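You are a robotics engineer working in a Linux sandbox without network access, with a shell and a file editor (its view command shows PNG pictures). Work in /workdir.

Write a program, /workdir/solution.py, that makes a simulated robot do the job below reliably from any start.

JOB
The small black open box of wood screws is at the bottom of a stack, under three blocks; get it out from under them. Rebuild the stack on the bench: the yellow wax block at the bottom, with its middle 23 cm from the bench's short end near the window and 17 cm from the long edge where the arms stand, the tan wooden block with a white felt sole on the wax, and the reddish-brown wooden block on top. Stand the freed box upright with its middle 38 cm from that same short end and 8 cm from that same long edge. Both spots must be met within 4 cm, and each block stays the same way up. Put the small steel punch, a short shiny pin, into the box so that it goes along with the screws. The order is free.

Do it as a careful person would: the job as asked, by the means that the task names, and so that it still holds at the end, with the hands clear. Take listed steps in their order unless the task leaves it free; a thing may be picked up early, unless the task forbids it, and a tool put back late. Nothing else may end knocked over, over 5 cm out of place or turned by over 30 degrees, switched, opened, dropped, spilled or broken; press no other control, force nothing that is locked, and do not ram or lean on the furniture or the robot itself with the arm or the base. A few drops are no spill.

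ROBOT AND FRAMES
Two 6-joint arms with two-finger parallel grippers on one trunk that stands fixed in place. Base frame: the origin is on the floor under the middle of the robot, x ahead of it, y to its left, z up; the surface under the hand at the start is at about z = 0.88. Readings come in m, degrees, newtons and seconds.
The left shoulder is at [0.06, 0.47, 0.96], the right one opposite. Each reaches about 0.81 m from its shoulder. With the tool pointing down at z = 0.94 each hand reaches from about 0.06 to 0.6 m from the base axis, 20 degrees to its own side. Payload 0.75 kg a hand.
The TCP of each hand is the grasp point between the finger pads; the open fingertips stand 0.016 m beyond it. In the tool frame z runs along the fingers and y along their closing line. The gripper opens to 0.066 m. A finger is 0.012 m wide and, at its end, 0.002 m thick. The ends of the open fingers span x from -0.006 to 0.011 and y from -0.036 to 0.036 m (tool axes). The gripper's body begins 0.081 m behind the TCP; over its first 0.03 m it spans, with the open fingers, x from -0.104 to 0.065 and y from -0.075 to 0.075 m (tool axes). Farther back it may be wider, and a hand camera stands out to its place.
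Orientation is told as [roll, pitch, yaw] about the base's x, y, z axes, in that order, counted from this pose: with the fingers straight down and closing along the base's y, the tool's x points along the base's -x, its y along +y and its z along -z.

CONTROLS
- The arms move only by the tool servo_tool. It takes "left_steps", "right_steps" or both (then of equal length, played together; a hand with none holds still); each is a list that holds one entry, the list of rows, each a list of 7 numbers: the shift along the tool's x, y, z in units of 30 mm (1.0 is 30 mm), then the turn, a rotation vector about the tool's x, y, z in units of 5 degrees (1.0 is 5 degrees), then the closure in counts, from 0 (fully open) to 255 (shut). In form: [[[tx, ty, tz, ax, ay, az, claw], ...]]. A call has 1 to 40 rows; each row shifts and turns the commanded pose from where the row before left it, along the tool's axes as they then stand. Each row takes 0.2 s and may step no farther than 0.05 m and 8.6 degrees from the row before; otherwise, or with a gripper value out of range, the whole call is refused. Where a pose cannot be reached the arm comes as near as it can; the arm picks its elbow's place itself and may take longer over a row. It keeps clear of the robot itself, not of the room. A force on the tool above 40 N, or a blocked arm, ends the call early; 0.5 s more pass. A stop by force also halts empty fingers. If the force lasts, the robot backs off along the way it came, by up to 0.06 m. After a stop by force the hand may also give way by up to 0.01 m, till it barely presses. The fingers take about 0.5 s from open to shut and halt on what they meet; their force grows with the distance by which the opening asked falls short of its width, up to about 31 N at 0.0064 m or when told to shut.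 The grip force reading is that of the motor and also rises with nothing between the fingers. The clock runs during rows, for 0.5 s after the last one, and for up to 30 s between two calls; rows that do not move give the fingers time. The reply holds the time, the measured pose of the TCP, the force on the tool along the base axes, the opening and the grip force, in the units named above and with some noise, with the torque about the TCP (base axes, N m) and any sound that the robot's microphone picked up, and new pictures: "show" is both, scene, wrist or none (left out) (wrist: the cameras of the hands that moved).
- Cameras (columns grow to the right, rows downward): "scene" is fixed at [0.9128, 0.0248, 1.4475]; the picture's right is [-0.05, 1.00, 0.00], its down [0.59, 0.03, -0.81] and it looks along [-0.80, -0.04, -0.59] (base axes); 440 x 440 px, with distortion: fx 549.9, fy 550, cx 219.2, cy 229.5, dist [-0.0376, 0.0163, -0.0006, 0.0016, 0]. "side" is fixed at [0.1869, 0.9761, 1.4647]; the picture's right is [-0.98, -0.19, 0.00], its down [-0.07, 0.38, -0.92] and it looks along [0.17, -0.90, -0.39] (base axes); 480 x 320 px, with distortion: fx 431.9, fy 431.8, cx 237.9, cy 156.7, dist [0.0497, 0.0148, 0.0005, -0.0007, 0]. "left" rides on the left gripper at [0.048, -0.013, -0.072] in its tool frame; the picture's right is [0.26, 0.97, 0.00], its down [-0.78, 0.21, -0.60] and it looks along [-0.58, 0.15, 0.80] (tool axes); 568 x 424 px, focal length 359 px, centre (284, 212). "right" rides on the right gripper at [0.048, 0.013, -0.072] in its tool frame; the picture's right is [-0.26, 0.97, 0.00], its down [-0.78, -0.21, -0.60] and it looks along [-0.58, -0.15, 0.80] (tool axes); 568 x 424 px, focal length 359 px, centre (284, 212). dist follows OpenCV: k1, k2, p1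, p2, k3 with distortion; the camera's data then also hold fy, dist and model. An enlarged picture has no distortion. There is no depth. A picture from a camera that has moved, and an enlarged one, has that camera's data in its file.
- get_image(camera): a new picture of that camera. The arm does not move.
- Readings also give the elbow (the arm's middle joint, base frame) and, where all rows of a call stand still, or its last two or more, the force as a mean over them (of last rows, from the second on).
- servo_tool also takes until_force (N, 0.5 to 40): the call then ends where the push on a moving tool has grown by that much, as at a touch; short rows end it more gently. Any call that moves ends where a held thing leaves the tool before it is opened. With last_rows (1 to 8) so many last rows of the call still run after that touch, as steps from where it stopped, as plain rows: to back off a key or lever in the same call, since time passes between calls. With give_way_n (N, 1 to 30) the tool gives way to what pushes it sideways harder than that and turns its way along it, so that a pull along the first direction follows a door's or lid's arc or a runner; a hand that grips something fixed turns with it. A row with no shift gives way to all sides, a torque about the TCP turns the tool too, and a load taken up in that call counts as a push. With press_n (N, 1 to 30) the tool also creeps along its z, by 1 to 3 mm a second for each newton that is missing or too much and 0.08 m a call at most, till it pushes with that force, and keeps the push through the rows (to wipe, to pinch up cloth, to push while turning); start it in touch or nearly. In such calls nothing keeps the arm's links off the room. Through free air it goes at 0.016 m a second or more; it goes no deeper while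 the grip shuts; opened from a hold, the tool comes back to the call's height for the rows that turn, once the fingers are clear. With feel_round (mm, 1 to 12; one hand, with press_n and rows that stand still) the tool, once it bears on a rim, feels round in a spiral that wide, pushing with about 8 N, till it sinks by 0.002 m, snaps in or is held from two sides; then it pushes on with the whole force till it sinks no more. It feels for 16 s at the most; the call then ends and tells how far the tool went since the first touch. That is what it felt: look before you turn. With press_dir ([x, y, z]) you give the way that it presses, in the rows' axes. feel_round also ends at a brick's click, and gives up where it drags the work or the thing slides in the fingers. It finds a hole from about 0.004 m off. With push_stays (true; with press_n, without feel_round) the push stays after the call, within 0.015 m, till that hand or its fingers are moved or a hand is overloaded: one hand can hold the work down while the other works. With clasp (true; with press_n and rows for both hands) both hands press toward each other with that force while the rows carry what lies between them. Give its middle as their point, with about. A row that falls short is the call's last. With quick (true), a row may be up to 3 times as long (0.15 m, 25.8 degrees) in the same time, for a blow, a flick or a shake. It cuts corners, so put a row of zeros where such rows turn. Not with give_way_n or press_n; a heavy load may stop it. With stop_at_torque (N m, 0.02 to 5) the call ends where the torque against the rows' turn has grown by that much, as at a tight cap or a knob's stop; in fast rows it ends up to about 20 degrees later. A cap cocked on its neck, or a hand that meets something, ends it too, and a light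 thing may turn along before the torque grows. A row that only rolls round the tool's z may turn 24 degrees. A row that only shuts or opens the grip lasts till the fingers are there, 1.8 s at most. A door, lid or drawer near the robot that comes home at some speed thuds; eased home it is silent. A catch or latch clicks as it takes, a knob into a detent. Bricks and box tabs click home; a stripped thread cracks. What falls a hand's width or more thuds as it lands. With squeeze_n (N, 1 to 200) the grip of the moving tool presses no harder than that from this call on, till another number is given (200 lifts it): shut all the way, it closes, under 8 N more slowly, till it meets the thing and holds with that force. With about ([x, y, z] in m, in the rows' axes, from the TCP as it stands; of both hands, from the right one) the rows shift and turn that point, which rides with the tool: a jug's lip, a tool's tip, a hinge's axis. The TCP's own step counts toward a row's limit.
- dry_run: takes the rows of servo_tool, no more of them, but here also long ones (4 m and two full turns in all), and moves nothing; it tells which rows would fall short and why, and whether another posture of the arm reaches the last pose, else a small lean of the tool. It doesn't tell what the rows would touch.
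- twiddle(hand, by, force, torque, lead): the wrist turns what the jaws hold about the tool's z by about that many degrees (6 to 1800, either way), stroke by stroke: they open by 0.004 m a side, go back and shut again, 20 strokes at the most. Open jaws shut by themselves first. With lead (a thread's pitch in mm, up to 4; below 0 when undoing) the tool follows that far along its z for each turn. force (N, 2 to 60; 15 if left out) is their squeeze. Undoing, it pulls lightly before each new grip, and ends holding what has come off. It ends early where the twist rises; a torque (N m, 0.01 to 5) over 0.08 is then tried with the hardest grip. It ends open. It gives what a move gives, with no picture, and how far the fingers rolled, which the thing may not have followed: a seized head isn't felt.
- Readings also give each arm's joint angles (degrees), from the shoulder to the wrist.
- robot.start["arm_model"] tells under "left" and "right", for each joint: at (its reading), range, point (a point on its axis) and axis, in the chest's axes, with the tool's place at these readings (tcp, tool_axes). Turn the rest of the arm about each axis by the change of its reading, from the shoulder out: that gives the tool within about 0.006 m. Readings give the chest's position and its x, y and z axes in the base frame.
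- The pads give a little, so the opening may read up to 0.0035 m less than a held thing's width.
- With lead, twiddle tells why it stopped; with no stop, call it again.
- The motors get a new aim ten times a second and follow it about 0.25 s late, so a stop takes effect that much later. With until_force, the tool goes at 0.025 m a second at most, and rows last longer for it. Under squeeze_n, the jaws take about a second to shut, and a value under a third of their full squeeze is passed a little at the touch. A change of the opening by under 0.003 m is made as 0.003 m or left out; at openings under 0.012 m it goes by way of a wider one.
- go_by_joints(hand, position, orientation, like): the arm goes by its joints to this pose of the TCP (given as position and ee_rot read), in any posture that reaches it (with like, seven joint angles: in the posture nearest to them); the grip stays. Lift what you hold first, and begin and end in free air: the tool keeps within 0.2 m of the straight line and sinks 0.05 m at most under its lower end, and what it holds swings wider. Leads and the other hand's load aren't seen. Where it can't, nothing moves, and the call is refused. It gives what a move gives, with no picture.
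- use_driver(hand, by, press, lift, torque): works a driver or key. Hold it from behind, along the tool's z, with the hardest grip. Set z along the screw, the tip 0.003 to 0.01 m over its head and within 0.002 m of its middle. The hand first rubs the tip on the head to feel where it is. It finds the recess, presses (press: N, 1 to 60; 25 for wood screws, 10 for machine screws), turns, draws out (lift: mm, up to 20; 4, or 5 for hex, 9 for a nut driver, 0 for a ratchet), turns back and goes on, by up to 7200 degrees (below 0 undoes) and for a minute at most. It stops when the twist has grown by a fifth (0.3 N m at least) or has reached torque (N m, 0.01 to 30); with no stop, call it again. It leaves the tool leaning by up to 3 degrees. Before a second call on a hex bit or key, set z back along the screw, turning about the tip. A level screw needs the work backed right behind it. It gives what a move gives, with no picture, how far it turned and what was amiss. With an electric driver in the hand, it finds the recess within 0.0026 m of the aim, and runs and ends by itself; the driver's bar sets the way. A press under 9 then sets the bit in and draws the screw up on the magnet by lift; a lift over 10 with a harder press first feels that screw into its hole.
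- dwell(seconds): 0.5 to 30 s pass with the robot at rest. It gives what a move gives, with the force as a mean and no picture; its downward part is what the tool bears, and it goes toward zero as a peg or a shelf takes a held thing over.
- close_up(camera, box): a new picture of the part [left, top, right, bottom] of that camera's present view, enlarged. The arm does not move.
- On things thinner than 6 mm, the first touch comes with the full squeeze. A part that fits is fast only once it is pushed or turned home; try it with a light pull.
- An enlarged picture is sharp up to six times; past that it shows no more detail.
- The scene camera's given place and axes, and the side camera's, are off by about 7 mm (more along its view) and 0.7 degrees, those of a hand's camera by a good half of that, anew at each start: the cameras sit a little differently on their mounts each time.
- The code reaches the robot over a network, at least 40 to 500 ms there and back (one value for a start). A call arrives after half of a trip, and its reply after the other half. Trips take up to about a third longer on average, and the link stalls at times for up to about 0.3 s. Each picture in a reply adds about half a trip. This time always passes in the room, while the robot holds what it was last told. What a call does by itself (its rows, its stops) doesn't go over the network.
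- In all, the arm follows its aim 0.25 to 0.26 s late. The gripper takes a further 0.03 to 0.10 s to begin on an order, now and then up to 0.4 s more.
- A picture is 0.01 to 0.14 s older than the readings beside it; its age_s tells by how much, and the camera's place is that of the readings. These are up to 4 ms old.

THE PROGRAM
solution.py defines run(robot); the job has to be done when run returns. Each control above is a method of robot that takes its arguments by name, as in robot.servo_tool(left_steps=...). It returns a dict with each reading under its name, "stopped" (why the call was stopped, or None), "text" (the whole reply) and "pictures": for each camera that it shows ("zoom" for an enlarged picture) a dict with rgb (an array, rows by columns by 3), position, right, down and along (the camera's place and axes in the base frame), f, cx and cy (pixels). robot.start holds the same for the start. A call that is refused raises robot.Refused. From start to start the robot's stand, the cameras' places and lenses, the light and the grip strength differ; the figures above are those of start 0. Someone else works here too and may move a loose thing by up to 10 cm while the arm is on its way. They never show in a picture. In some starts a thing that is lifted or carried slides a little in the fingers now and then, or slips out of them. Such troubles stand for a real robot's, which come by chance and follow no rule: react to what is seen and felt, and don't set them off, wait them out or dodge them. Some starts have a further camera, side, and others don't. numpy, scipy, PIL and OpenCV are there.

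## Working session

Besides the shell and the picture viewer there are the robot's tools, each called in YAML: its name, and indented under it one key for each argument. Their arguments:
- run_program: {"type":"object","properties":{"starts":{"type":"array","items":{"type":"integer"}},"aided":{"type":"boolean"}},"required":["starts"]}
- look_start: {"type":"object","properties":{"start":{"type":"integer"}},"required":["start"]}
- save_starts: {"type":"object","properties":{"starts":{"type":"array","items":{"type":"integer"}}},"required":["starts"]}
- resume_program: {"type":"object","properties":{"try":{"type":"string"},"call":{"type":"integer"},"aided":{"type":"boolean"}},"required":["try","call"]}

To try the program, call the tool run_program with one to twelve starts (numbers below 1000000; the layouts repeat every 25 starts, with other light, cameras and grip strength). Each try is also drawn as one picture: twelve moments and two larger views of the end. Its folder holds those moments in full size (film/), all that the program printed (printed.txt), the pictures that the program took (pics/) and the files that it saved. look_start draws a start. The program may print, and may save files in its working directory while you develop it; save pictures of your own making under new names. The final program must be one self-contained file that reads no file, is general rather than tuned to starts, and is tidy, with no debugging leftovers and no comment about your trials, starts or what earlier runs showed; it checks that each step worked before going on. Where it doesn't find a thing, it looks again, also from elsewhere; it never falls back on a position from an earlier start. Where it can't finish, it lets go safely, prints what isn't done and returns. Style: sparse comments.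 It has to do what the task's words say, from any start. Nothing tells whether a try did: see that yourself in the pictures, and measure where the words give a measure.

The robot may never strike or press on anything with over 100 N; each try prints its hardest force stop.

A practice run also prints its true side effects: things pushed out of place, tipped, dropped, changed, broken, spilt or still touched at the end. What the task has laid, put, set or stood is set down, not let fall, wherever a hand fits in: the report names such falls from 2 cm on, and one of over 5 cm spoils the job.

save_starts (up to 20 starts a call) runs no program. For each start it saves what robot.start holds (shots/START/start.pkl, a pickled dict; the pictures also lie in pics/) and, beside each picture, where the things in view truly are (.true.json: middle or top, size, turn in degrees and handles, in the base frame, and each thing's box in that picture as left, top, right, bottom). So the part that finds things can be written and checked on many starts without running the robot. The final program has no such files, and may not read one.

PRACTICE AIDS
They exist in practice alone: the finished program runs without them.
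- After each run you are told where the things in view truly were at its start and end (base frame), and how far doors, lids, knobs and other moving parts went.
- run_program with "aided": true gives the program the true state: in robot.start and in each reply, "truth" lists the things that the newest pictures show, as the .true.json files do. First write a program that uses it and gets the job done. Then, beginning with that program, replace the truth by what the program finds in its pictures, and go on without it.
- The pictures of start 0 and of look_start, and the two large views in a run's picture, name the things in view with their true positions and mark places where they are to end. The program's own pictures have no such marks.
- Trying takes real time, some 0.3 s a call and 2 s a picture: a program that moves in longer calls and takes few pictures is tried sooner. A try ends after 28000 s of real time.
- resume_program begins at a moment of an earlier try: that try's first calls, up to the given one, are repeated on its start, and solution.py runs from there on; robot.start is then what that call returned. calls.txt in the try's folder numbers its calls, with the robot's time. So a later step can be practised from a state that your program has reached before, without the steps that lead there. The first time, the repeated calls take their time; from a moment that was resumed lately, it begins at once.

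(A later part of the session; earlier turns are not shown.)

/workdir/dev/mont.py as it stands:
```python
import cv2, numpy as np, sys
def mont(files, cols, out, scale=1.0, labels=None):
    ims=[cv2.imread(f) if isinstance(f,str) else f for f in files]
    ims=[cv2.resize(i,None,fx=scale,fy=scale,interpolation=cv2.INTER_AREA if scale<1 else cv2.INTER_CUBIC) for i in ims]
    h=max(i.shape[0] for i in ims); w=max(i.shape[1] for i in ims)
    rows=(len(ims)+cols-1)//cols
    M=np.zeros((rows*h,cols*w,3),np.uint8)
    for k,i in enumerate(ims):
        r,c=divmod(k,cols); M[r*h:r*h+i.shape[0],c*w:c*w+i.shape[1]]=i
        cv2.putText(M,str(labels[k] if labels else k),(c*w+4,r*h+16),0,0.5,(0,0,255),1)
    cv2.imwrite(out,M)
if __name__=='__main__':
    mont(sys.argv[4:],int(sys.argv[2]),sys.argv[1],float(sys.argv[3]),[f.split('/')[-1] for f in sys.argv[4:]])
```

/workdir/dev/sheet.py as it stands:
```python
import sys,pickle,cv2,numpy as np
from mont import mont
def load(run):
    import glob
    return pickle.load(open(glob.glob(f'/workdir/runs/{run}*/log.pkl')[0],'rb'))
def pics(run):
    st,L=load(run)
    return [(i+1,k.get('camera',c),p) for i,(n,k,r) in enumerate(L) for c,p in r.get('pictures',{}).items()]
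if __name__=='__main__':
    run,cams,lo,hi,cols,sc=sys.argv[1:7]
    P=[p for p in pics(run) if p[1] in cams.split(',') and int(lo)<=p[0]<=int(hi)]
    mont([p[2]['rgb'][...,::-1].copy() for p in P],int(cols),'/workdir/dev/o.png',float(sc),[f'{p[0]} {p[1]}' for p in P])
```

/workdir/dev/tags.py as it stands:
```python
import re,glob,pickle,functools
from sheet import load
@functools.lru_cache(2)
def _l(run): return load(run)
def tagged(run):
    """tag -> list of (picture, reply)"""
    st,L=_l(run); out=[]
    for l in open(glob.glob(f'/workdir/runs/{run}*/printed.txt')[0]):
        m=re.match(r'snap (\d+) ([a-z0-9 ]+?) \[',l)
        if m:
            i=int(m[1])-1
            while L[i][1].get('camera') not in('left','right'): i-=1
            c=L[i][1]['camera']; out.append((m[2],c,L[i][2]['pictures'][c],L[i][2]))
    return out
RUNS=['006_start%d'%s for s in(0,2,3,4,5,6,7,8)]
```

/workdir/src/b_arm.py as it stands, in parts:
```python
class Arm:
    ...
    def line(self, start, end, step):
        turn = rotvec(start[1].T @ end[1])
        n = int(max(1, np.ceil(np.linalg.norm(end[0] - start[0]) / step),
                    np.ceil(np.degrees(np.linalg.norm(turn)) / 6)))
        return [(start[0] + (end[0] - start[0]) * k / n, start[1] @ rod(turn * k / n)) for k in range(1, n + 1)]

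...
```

View /workdir/dev/o.png

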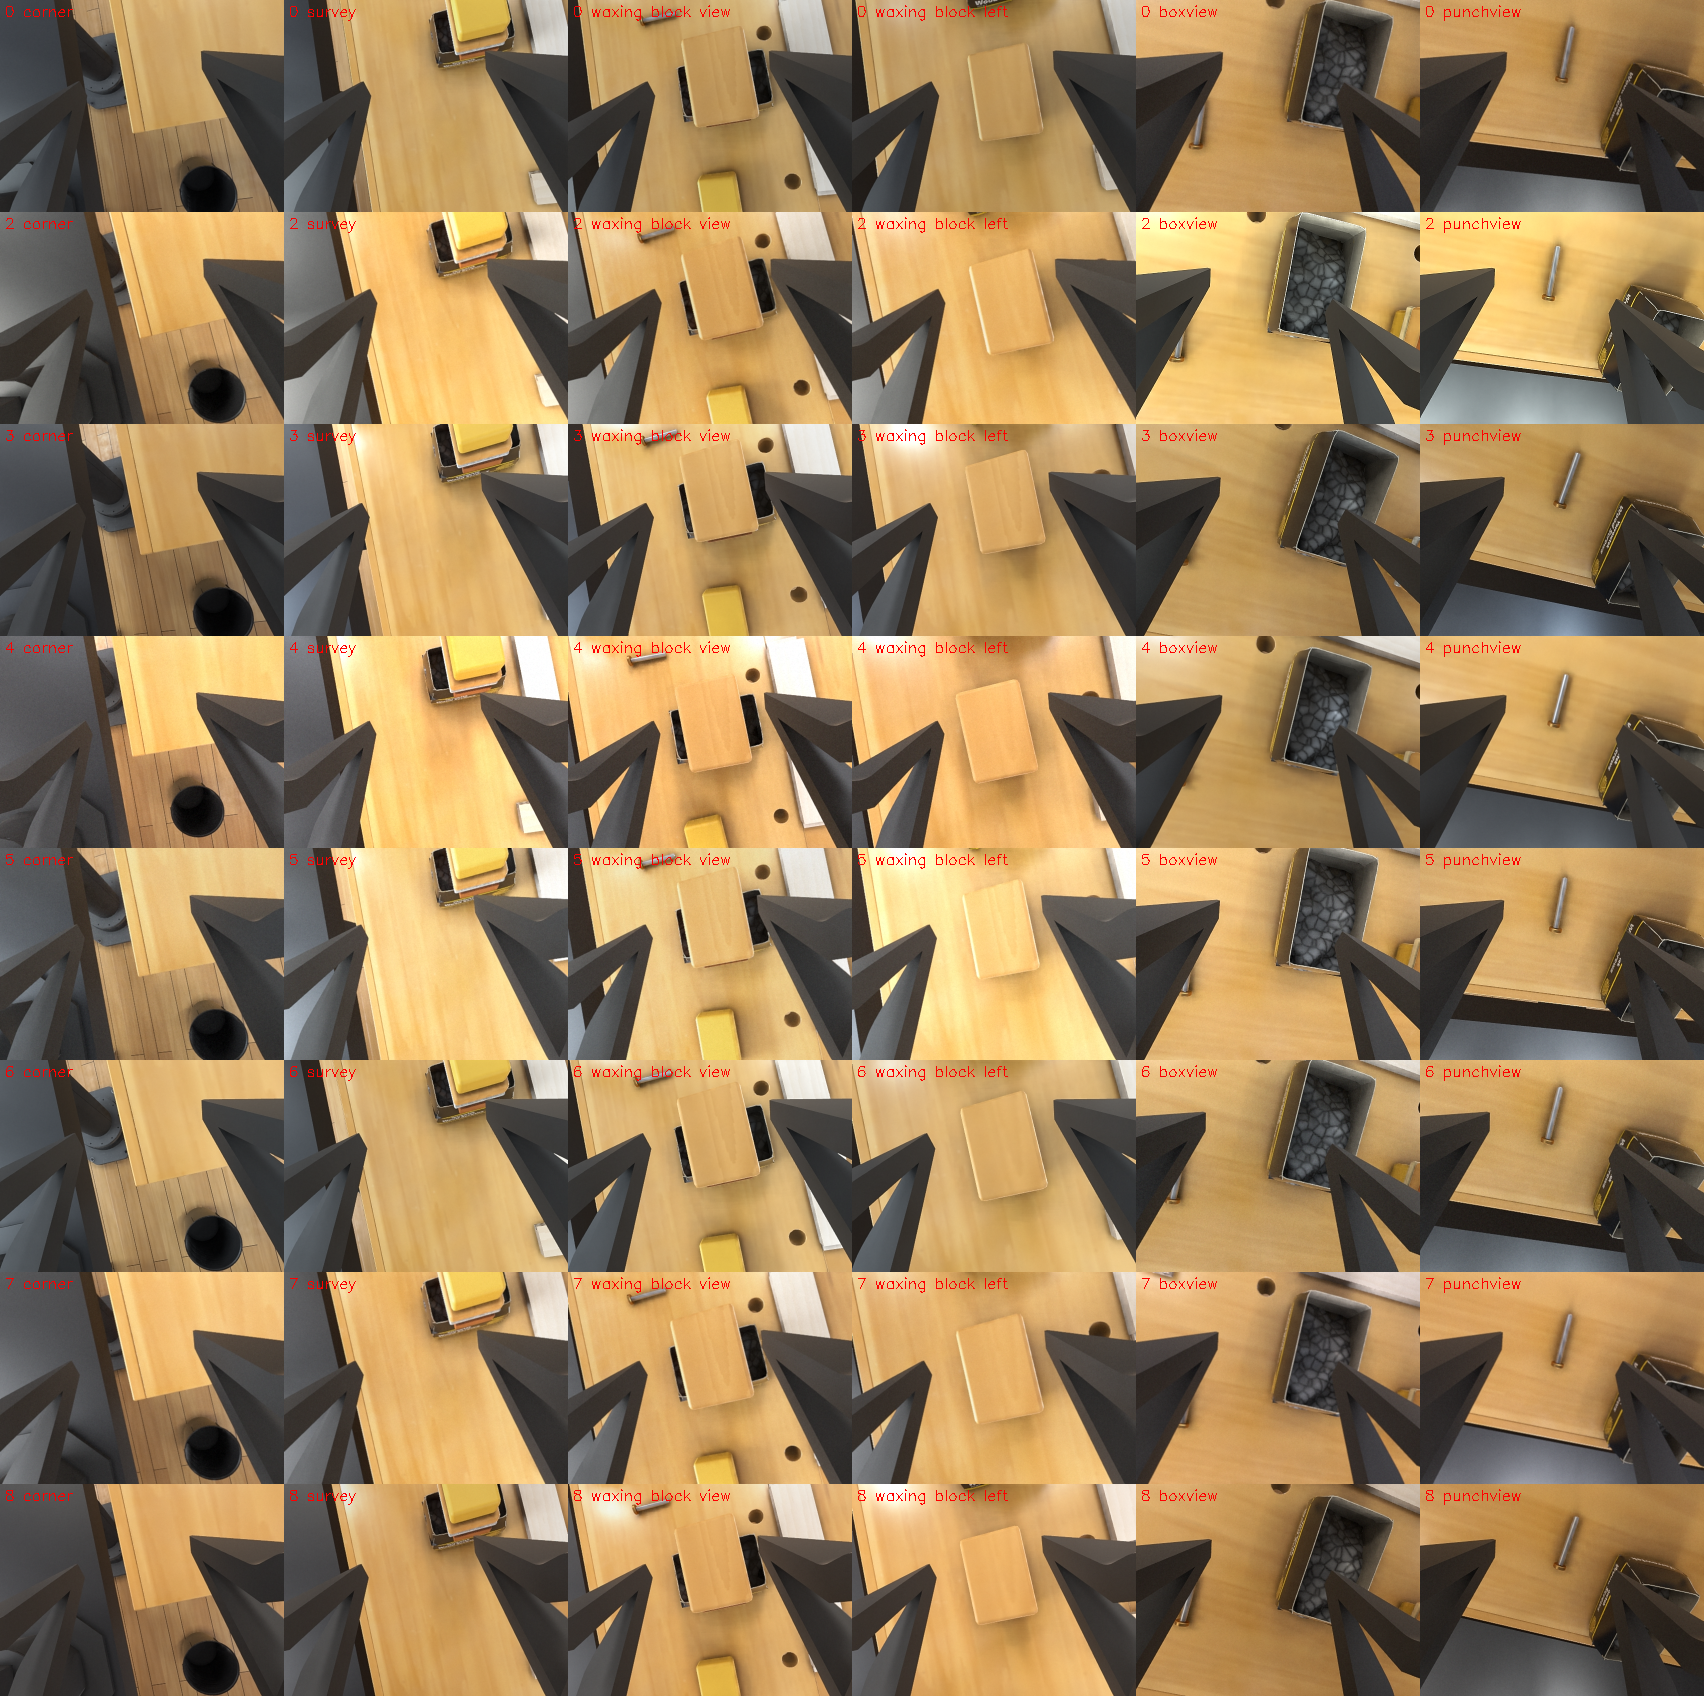

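View /workdir/dev/o2.png

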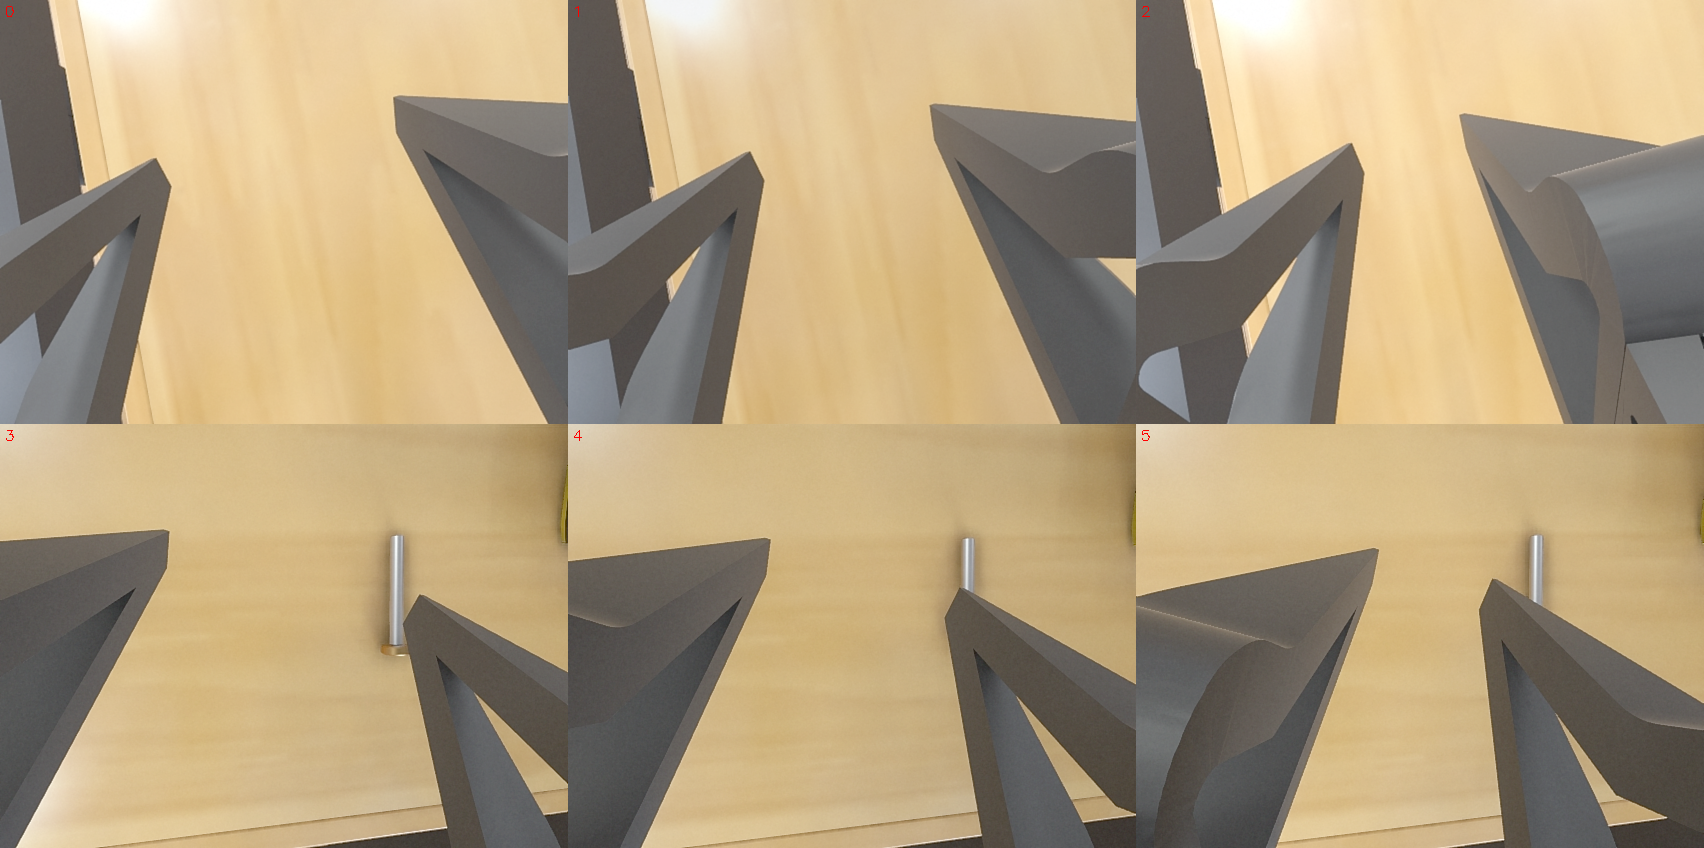

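```bash
cd /workdir/dev; cat > fingcal.py <<'E'
import numpy as np, cv2, pickle
from tags import *
from scipy.spatial.transform import Rotation as Rot
from scipy.optimize import least_squares
np.set_printoptions(precision=2,suppress=True,linewidth=170)
R0=np.diag([-1.,1,-1])
rod=lambda v: cv2.Rodrigues(np.asarray(v,float))[0]
D=[]
for k,r in enumerate(RUNS):
    for t,c,p,rep in tagged(r):
        if t=='fingers':
            Rt=Rot.from_euler('xyz',rep[c+'_ee_rot'],degrees=True).as_matrix()@R0
            pc=Rt.T@(p['position']-rep[c+'_position']); Rc=Rt.T@np.array([p['right'],p['down'],p['along']]).T
            rgb=p['rgb'].astype(np.float32)
            D.append(dict(k=2*k+(c=='left'),c=c,g=cv2.GaussianBlur(rgb[...,0],(0,0),0.7),pc=pc,Rc=Rc,w=rep[c+'_opening'],rgb=p['rgb']))
for c in('left','right'):
    pc=np.mean([d['pc'] for d in D if d['c']==c],0); Rc=Rot.from_matrix(np.mean([d['Rc'] for d in D if d['c']==c],0)).as_matrix()
    print(c,pc*1000,np.std([d['pc'] for d in D if d['c']==c],0)*1000,np.round(Rc.T*100,2))
    for d in D:
        if d['c']==c: d['pc'],d['Rc']=pc,Rc
# per finger (mm; y outward from the pad): A,B,C,A',D
F0=np.array([[10,0,16],[-2,0,16],[-20,0,-35],[10,2,16],[22,18,-25.]])
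SEG=[(0,1,0.15,0.85),(1,2,0.03,1),(3,4,0.05,0.75)]
def proj(d,P,x):
    q=(P-d['pc']-x[3:]/1000)@(rod(np.radians(x[:3]))@d['Rc']); return q[:,:2]/q[:,2:]*358.7+[283.5,211.5]
def pts(F,s,w): return F/1000*[1,s,1]+[0,s*w/2,0]
def measure(d,F,x,reach):
    out=[]
    for fi,s in enumerate((1,-1)):
        uv=proj(d,pts(F[fi],s,d['w']),x); cen=uv[[0,1,2,4]].mean(0)
        for si,(a,b,t0,t1) in enumerate(SEG):
            if d['w']<0.04 and si==2: t1=0.3
            t=uv[b]-uv[a]; t/=np.linalg.norm(t); n=np.array([t[1],-t[0]]); n*=np.sign(n@(uv[a]-cen))
            P=uv[a]+np.linspace(t0,t1,8 if si==0 else 20)[:,None]*(uv[b]-uv[a])
            o=np.arange(-reach,reach+.1,.5); S=(P[:,None]+o[None,:,None]*n).astype(np.float32)
            v=cv2.remap(d['g'],S[...,0],S[...,1],cv2.INTER_LINEAR,borderMode=cv2.BORDER_REPLICATE)
            g=v[:,2:]-v[:,:-2]
            for p,gg in zip(P,g):
                j=gg.argmax()
                if gg[j]>20 and 0<j<len(gg)-1 and 5<p[0]<562 and 5<p[1]<418:
                    w=np.clip(gg[max(0,j-4):j+5]-gg[j]/3,0,None); out.append((fi,si,*(p+n*(w@o[1:-1][max(0,j-4):j+5]/w.sum()))))
    return np.array(out)
def resid(d,F,x,m):
    r=np.zeros(len(m))
    for fi,s in enumerate((1,-1)):
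        uv=proj(d,pts(F[fi],s,d['w']),x)
        for si,(a,b,_,_) in enumerate(SEG):
            k=(m[:,0]==fi)&(m[:,1]==si); t=uv[b]-uv[a]; t/=np.linalg.norm(t)
            r[k]=(m[k,2:]-uv[a])@[t[1],-t[0]]
    return r
def unpack(v):
    F=np.array([F0,F0]).copy()
    for f in range(2):
        a=v[9*f:9*f+9]
        F[f,:,1]+=a[8]; F[f,0,0]+=a[0]; F[f,1,0]+=a[1]; F[f,2,0]+=a[2]; F[f,2,1]+=a[3]; F[f,3,0]+=a[0]; F[f,3,1]+=a[4]; F[f,4,0]+=a[5]; F[f,4,1]+=a[6]; F[f,[0,1,3],2]+=a[7]
    return F,v[18:].reshape(-1,6)
v=np.zeros(18+16*6)
for reach in(40,30,20,12,6,4):
    F,X=unpack(v); M=[measure(d,F,X[d['k']],reach) for d in D]
    def res(v):
        F,X=unpack(v)
        return np.concatenate([resid(d,F,X[d['k']],m) for d,m in zip(D,M)]+[(X/[.25,.25,.25,2,2,2]).ravel()*.7,X.mean(0)*[10,10,10,1,1,1],v[:18]*.1,[(v[8]-v[17])*10,(v[7]-v[16])*10]])
    from scipy.sparse import lil_matrix
    n=len(res(v)); S=lil_matrix((n,len(v))); S[:,:18]=1; i=0
    for d,m in zip(D,M): S[i:i+len(m),18+6*d['k']:24+6*d['k']]=1; i+=len(m)
    S[i:,:]=1
    s=least_squares(res,v,loss='soft_l1',f_scale=0.5 if reach<15 else 2,max_nfev=6); v=s.x
    print(reach,np.median(np.abs(s.fun)),n)
F,X=unpack(v); print(F); print(X); print(X.mean(0),X.std(0))
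pickle.dump((F,X),open('fing.pkl','wb'))
from mont import mont
ims=[]
for d in D[12:18]:
    im=np.uint8(255*(d['rgb'][...,::-1]/255)**.6).copy()
    for fi,s in enumerate((1,-1)):
        uv=proj(d,pts(F[fi],s,d['w']),X[d['k']])
        for a,b,_,_ in SEG: cv2.line(im,np.int32(uv[a]*16),np.int32(uv[b]*16),(0,255,0),1,16,4)
    ims.append(im)
mont(ims,3,'o.png')
E
time python3 fingcal.py
```

```text
Traceback (most recent call last):
  File "/workdir/dev/fingcal.py", line 12, in <module>
    Rt=Rot.from_euler('xyz',rep[c+'_ee_rot'],degrees=True).as_matrix()@R0
                            ~~~^^^^^^^^^^^^^
KeyError: 'right_ee_rot'

real	0m0.890s
user	0m0.844s
sys	0m0.124s
```

View /workdir/dev/o.png

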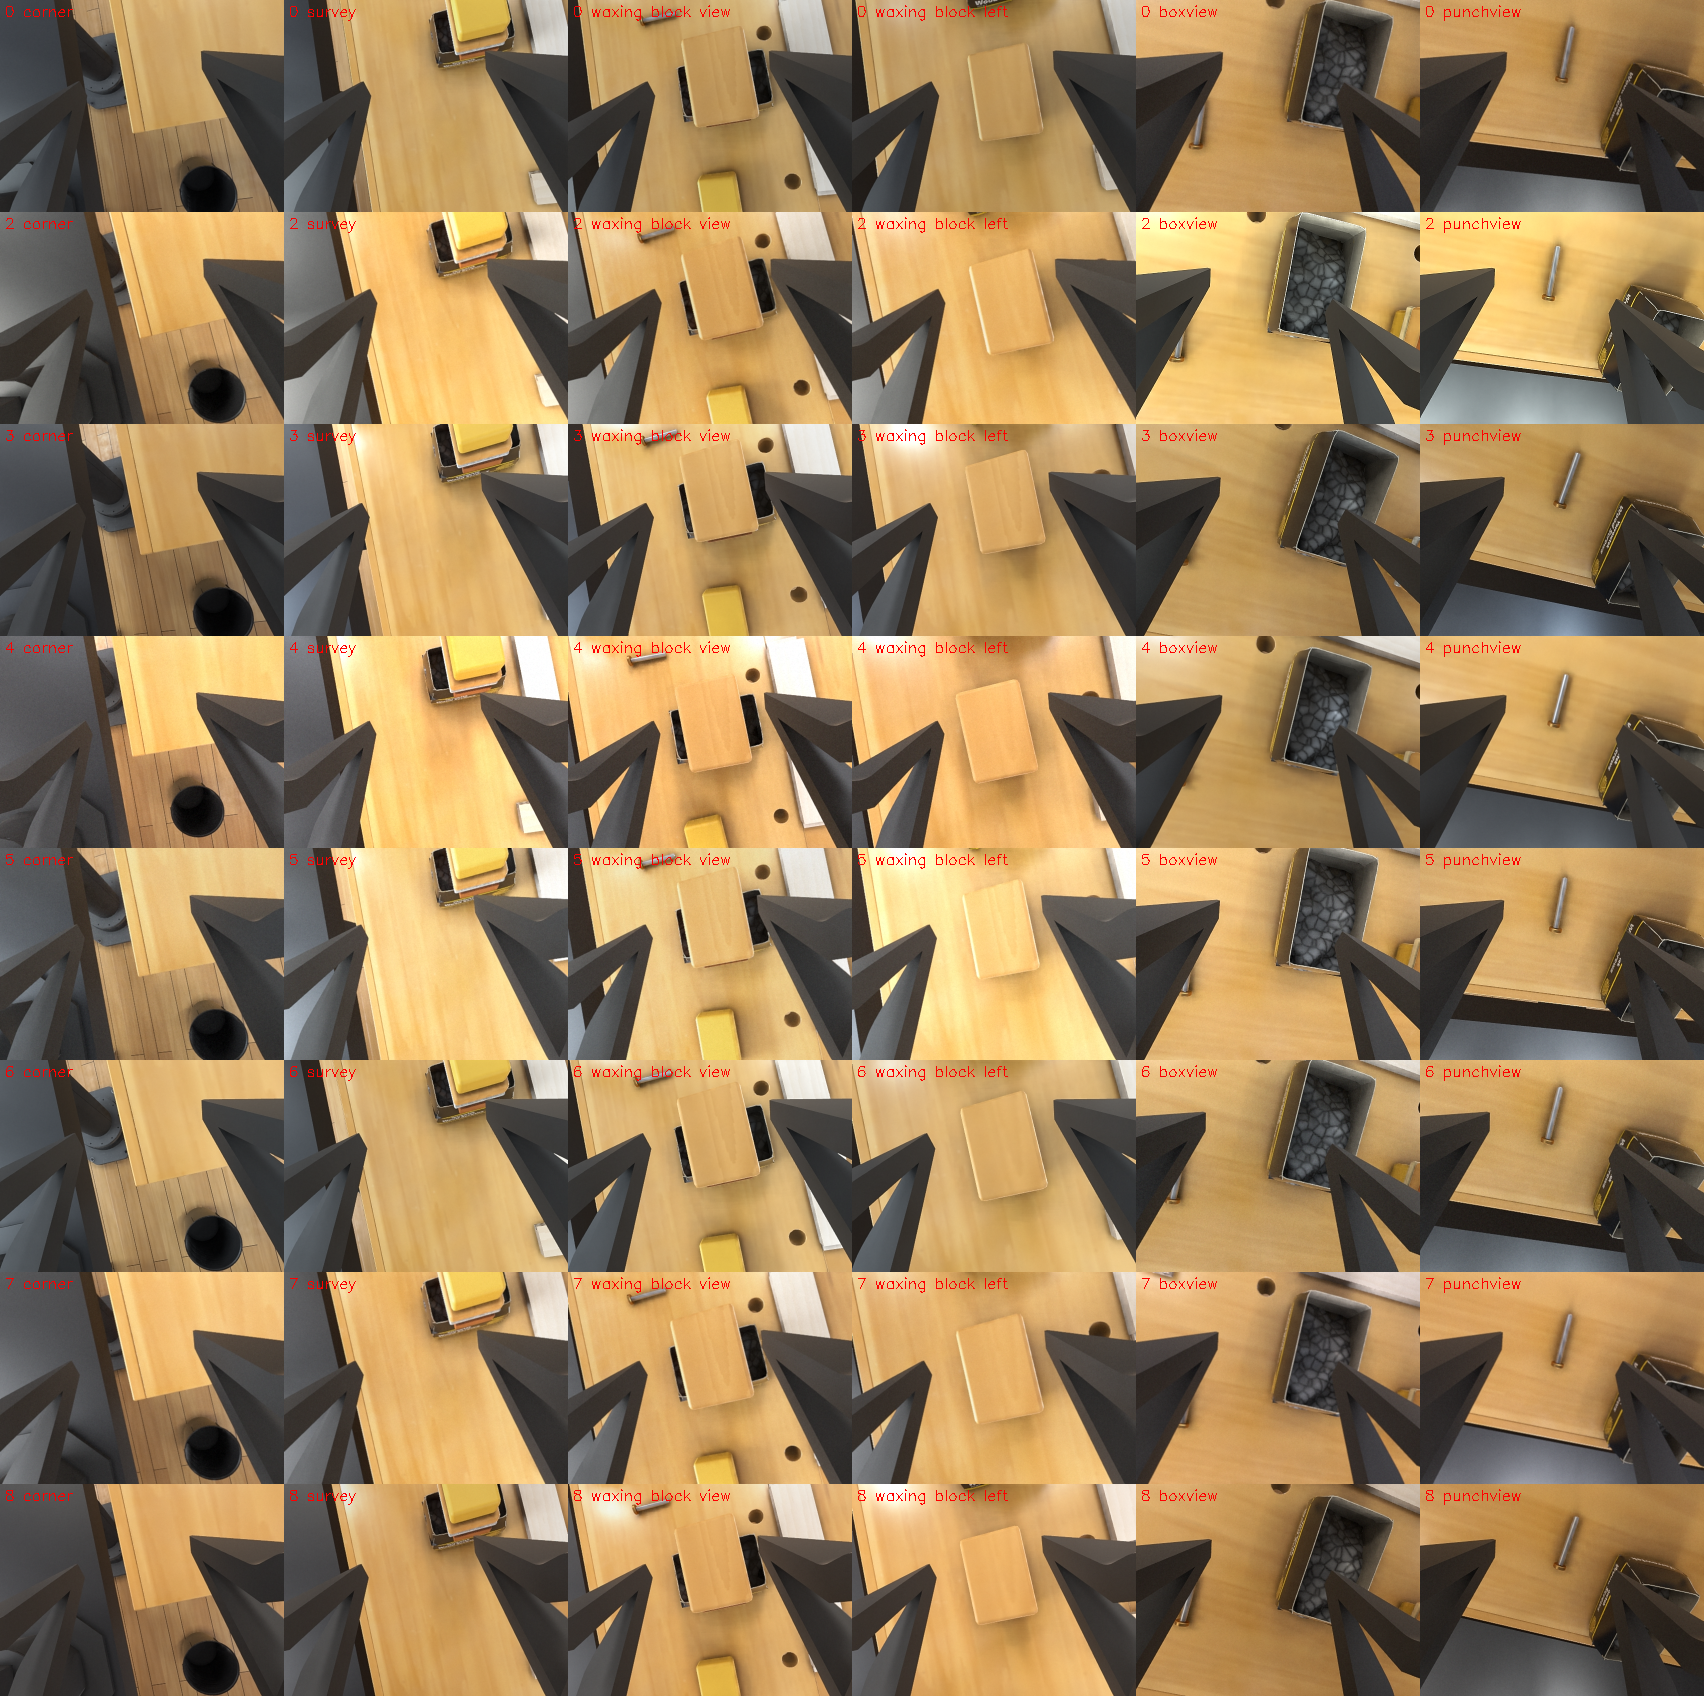

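```bash
cd /workdir && ls . src dev tries 2>/dev/null | head -100 && cat src/a_head.py src/b_arm.py src/z_record.py
```

```text
.:
dev
pics
runs
shots
solution.py
src
start0

dev:
base0.py
camerr.py
fingcal.py
kin.py
l0.pkl
l1.pkl
lag.py
m_left.png
m_right.png
m_scene0.png
m_scene1.png
m_side.png
mont.py
o.png
o2.png
ov.py
play.py
plot.py
sheet.py
summ.py
t1.py
t2.py
tags.py

src:
a_head.py
b_arm.py
z_record.py
import cv2
import numpy as np
from scipy.spatial.transform import Rotation

UP = np.array([0.0, 0.0, 1.0])
DOWNWARD = np.diag([-1.0, 1.0, -1.0])
FULL_OPEN = 0.066


class Trouble(Exception):
    pass


def rod(v):
    return cv2.Rodrigues(np.asarray(v, float))[0]


def rotvec(R):
    return Rotation.from_matrix(R).as_rotvec()


def rot_z(degrees):
    return rod(UP * np.radians(degrees))


def unit(v):
    return v / np.linalg.norm(v, axis=-1, keepdims=True)


def leaning(heading, lean):
    """Tool axes with the fingers leaning toward the heading and the camera on the leading side."""
    return rot_z(heading) @ rod([0, -np.radians(lean), 0]) @ DOWNWARD @ rot_z(180)


class Arm:
    """One arm, moved along straight lines with the friction play of its joints made up for."""

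    JOINTS = [0, 1, 3, 4, 5, 6]
    PLAY = np.array([0.13, 1.1, 0.45, 0.2, 0.25, 0.25])
    SAG = np.array([0.05, -0.75, -0.1, 0.0, 0.0, 0.0])
    FINE = np.array([0.04, 0.08, 0.1, 0.1, 0.1, 0.1])
    REACH = 0.597

    def __init__(self, robot, side):
        self.robot, self.side = robot, side
        model, chest = robot.start["arm_model"][side], np.array(robot.start["chest position"])
        self.axes = unit(np.array(model["axis"])[self.JOINTS])
        self.points = np.array(model["point"])[self.JOINTS] + chest
        self.zero = np.array(model["at"])[self.JOINTS]
        self.limits = np.array(model["range"])[self.JOINTS]
        self.tcp0 = np.array(model["tcp"]) + chest
        self.axes0 = Rotation.from_matrix(np.array(model["tool_axes"]).T).as_matrix()
        self.shoulder = self.points[1]
        self.hand_length = np.linalg.norm(self.tcp0 - self.points[4])
        self.claw = 0
        self.lag = np.array([self.SAG - self.PLAY, self.SAG + self.PLAY])
        self.read(robot.start)
        self.aim = (self.p, self.R)

    def read(self, reply):
        self.reply = reply
        self.p = np.array(reply[self.side + "_position"])
        self.R = Rotation.from_euler("xyz", reply[self.side + "_ee_rot"], degrees=True).as_matrix() @ DOWNWARD
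        self.q = np.array(reply[self.side + "_joint angles"])[self.JOINTS]
        self.opening = reply[self.side + "_opening"]

    def forward(self, q):
        R, t, axes, points = np.eye(3), np.zeros(3), [], []
        for axis, point, angle in zip(self.axes, self.points, np.radians(q - self.zero)):
            axes.append(R @ axis)
            points.append(R @ point + t)
            turn = rod(axis * angle)
            t, R = R @ (point - turn @ point) + t, R @ turn
        p = R @ self.tcp0 + t
        return p, R @ self.axes0, np.c_[np.cross(axes, p - np.array(points)), axes].T

    def inverse(self, p, R, q):
        for _ in range(25):
            at, axes, J = self.forward(q)
            error = np.r_[p - at, cv2.Rodrigues(R @ axes.T)[0].ravel()]
            if np.abs(error).max() < 3e-5:
                break
            q = q + np.clip(np.degrees(np.linalg.solve(J.T @ J + 1e-6 * np.eye(6), J.T @ error)), -15, 15)
        return q

    def stretch(self, p, R):
        return np.linalg.norm(p - self.hand_length * R[:, 2] - self.shoulder)

    def line(self, start, end, step):
        turn = rotvec(start[1].T @ end[1])
        n = int(max(1, np.ceil(np.linalg.norm(end[0] - start[0]) / step),
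                    np.ceil(np.degrees(np.linalg.norm(turn)) / 6)))
        return [(start[0] + (end[0] - start[0]) * k / n, start[1] @ rod(turn * k / n)) for k in range(1, n + 1)]

    def play(self, rows, **options):
        for first in range(0, len(rows), 40):
            self.read(self.robot.servo_tool(**{self.side + "_steps": [rows[first:first + 40]]}, **options))
            if self.reply["stopped"]:
                break
        return self.reply

    def follow(self, poses, learn=True):
        q = self.inverse(self.p, self.R, self.q)
        low, high = self.lag
        side = np.clip(2 * (self.inverse(*self.aim, q) - q - low) / (high - low) - 1, -1, 1)
        rows, run = [], np.zeros(6)
        for pose in poses:
            ahead = self.inverse(*pose, q)
            side = np.clip(side + 2 * (ahead - q) / self.FINE, -1, 1)
            run = np.where((ahead - q) * run > 0, run, 0) + ahead - q
            q = ahead
            aim_q = q + low + (high - low) * (side + 1) / 2
            aim = self.forward(aim_q)[:2]
            for p, R in self.line(self.aim, aim, 0.045):
                rows.append([*(self.aim[1].T @ (p - self.aim[0]) / 0.03),
                             *(np.degrees(rotvec(self.aim[1].T @ R)) / 5), self.claw])
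                self.aim = (p, R)
        self.play(rows + [[0] * 6 + [self.claw]])
        if self.reply["stopped"] or "out of reach" in self.reply["text"]:
            self.aim = (self.p, self.R)
            return False
        if learn:
            miss = np.clip(q - self.inverse(self.p, self.R, q), -1.5, 1.5)
            self.lag[1] += 0.8 * miss * (run > self.FINE)
            self.lag[0] += 0.8 * miss * (run < -self.FINE)
            middle = self.lag.mean(0)
            half = np.clip((self.lag[1] - self.lag[0]) / 2, 0.5 * self.PLAY, 1.5 * self.PLAY)
            self.lag = np.array([middle - half, middle + half])
        return True

    def move(self, p, R=None, step=0.02, learn=True):
        return self.follow(self.line((self.p, self.R), (np.array(p, float), self.R if R is None else R), step), learn)

    def settle(self, p, R, within=0.0012, step=0.02):
        for _ in range(4):
            if not self.move(p, R, step):
                return False
            if np.linalg.norm(self.p - p) < within:
                break
        return True

    def swing(self, p, R, like):
        euler = Rotation.from_matrix(R @ DOWNWARD.T).as_euler("xyz", degrees=True)
        self.read(self.robot.go_by_joints(hand=self.side, position=list(p), orientation=list(euler),
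                                          like=list(np.insert(like, 2, 0.0))))
        self.aim = (np.array(p, float), R)

    def fingers(self, width, **options):
        self.claw = int(round(255 * np.clip(1 - width / FULL_OPEN, 0, 1)))
        self.play([[0] * 6 + [self.claw]] * 3, **options)
        return self.opening


class _Recorder:
    def __init__(self, robot):
        self._r, self.log = robot, []
        self.start, self.Refused = robot.start, robot.Refused

    def __getattr__(self, name):
        f = getattr(self._r, name)

        def call(**k):
            try:
                r = f(**k)
            except self.Refused as e:
                self.log.append((name, k, {"refused": str(e)}))
                print("   [refused]", name, e)
                raise
            self.log.append((name, k, r))
            extra = [l for l in r.get("text", "").split("\n") if not l.startswith(("left_", "right_", "time", "chest")) and "allow a turn" not in l]
            if name in ("servo_tool", "go_by_joints", "dwell") and (extra or r.get("stopped")):
                print("   [%d t=%s]" % (len(self.log), r.get("time")), r.get("stopped"), extra)
            return r
        return call


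_run = run


def run(robot):
    import pickle
    global REC
    REC = _Recorder(robot)
    try:
        _run(REC)
    finally:
        pickle.dump((robot.start, REC.log), open("log.pkl", "wb"))
```

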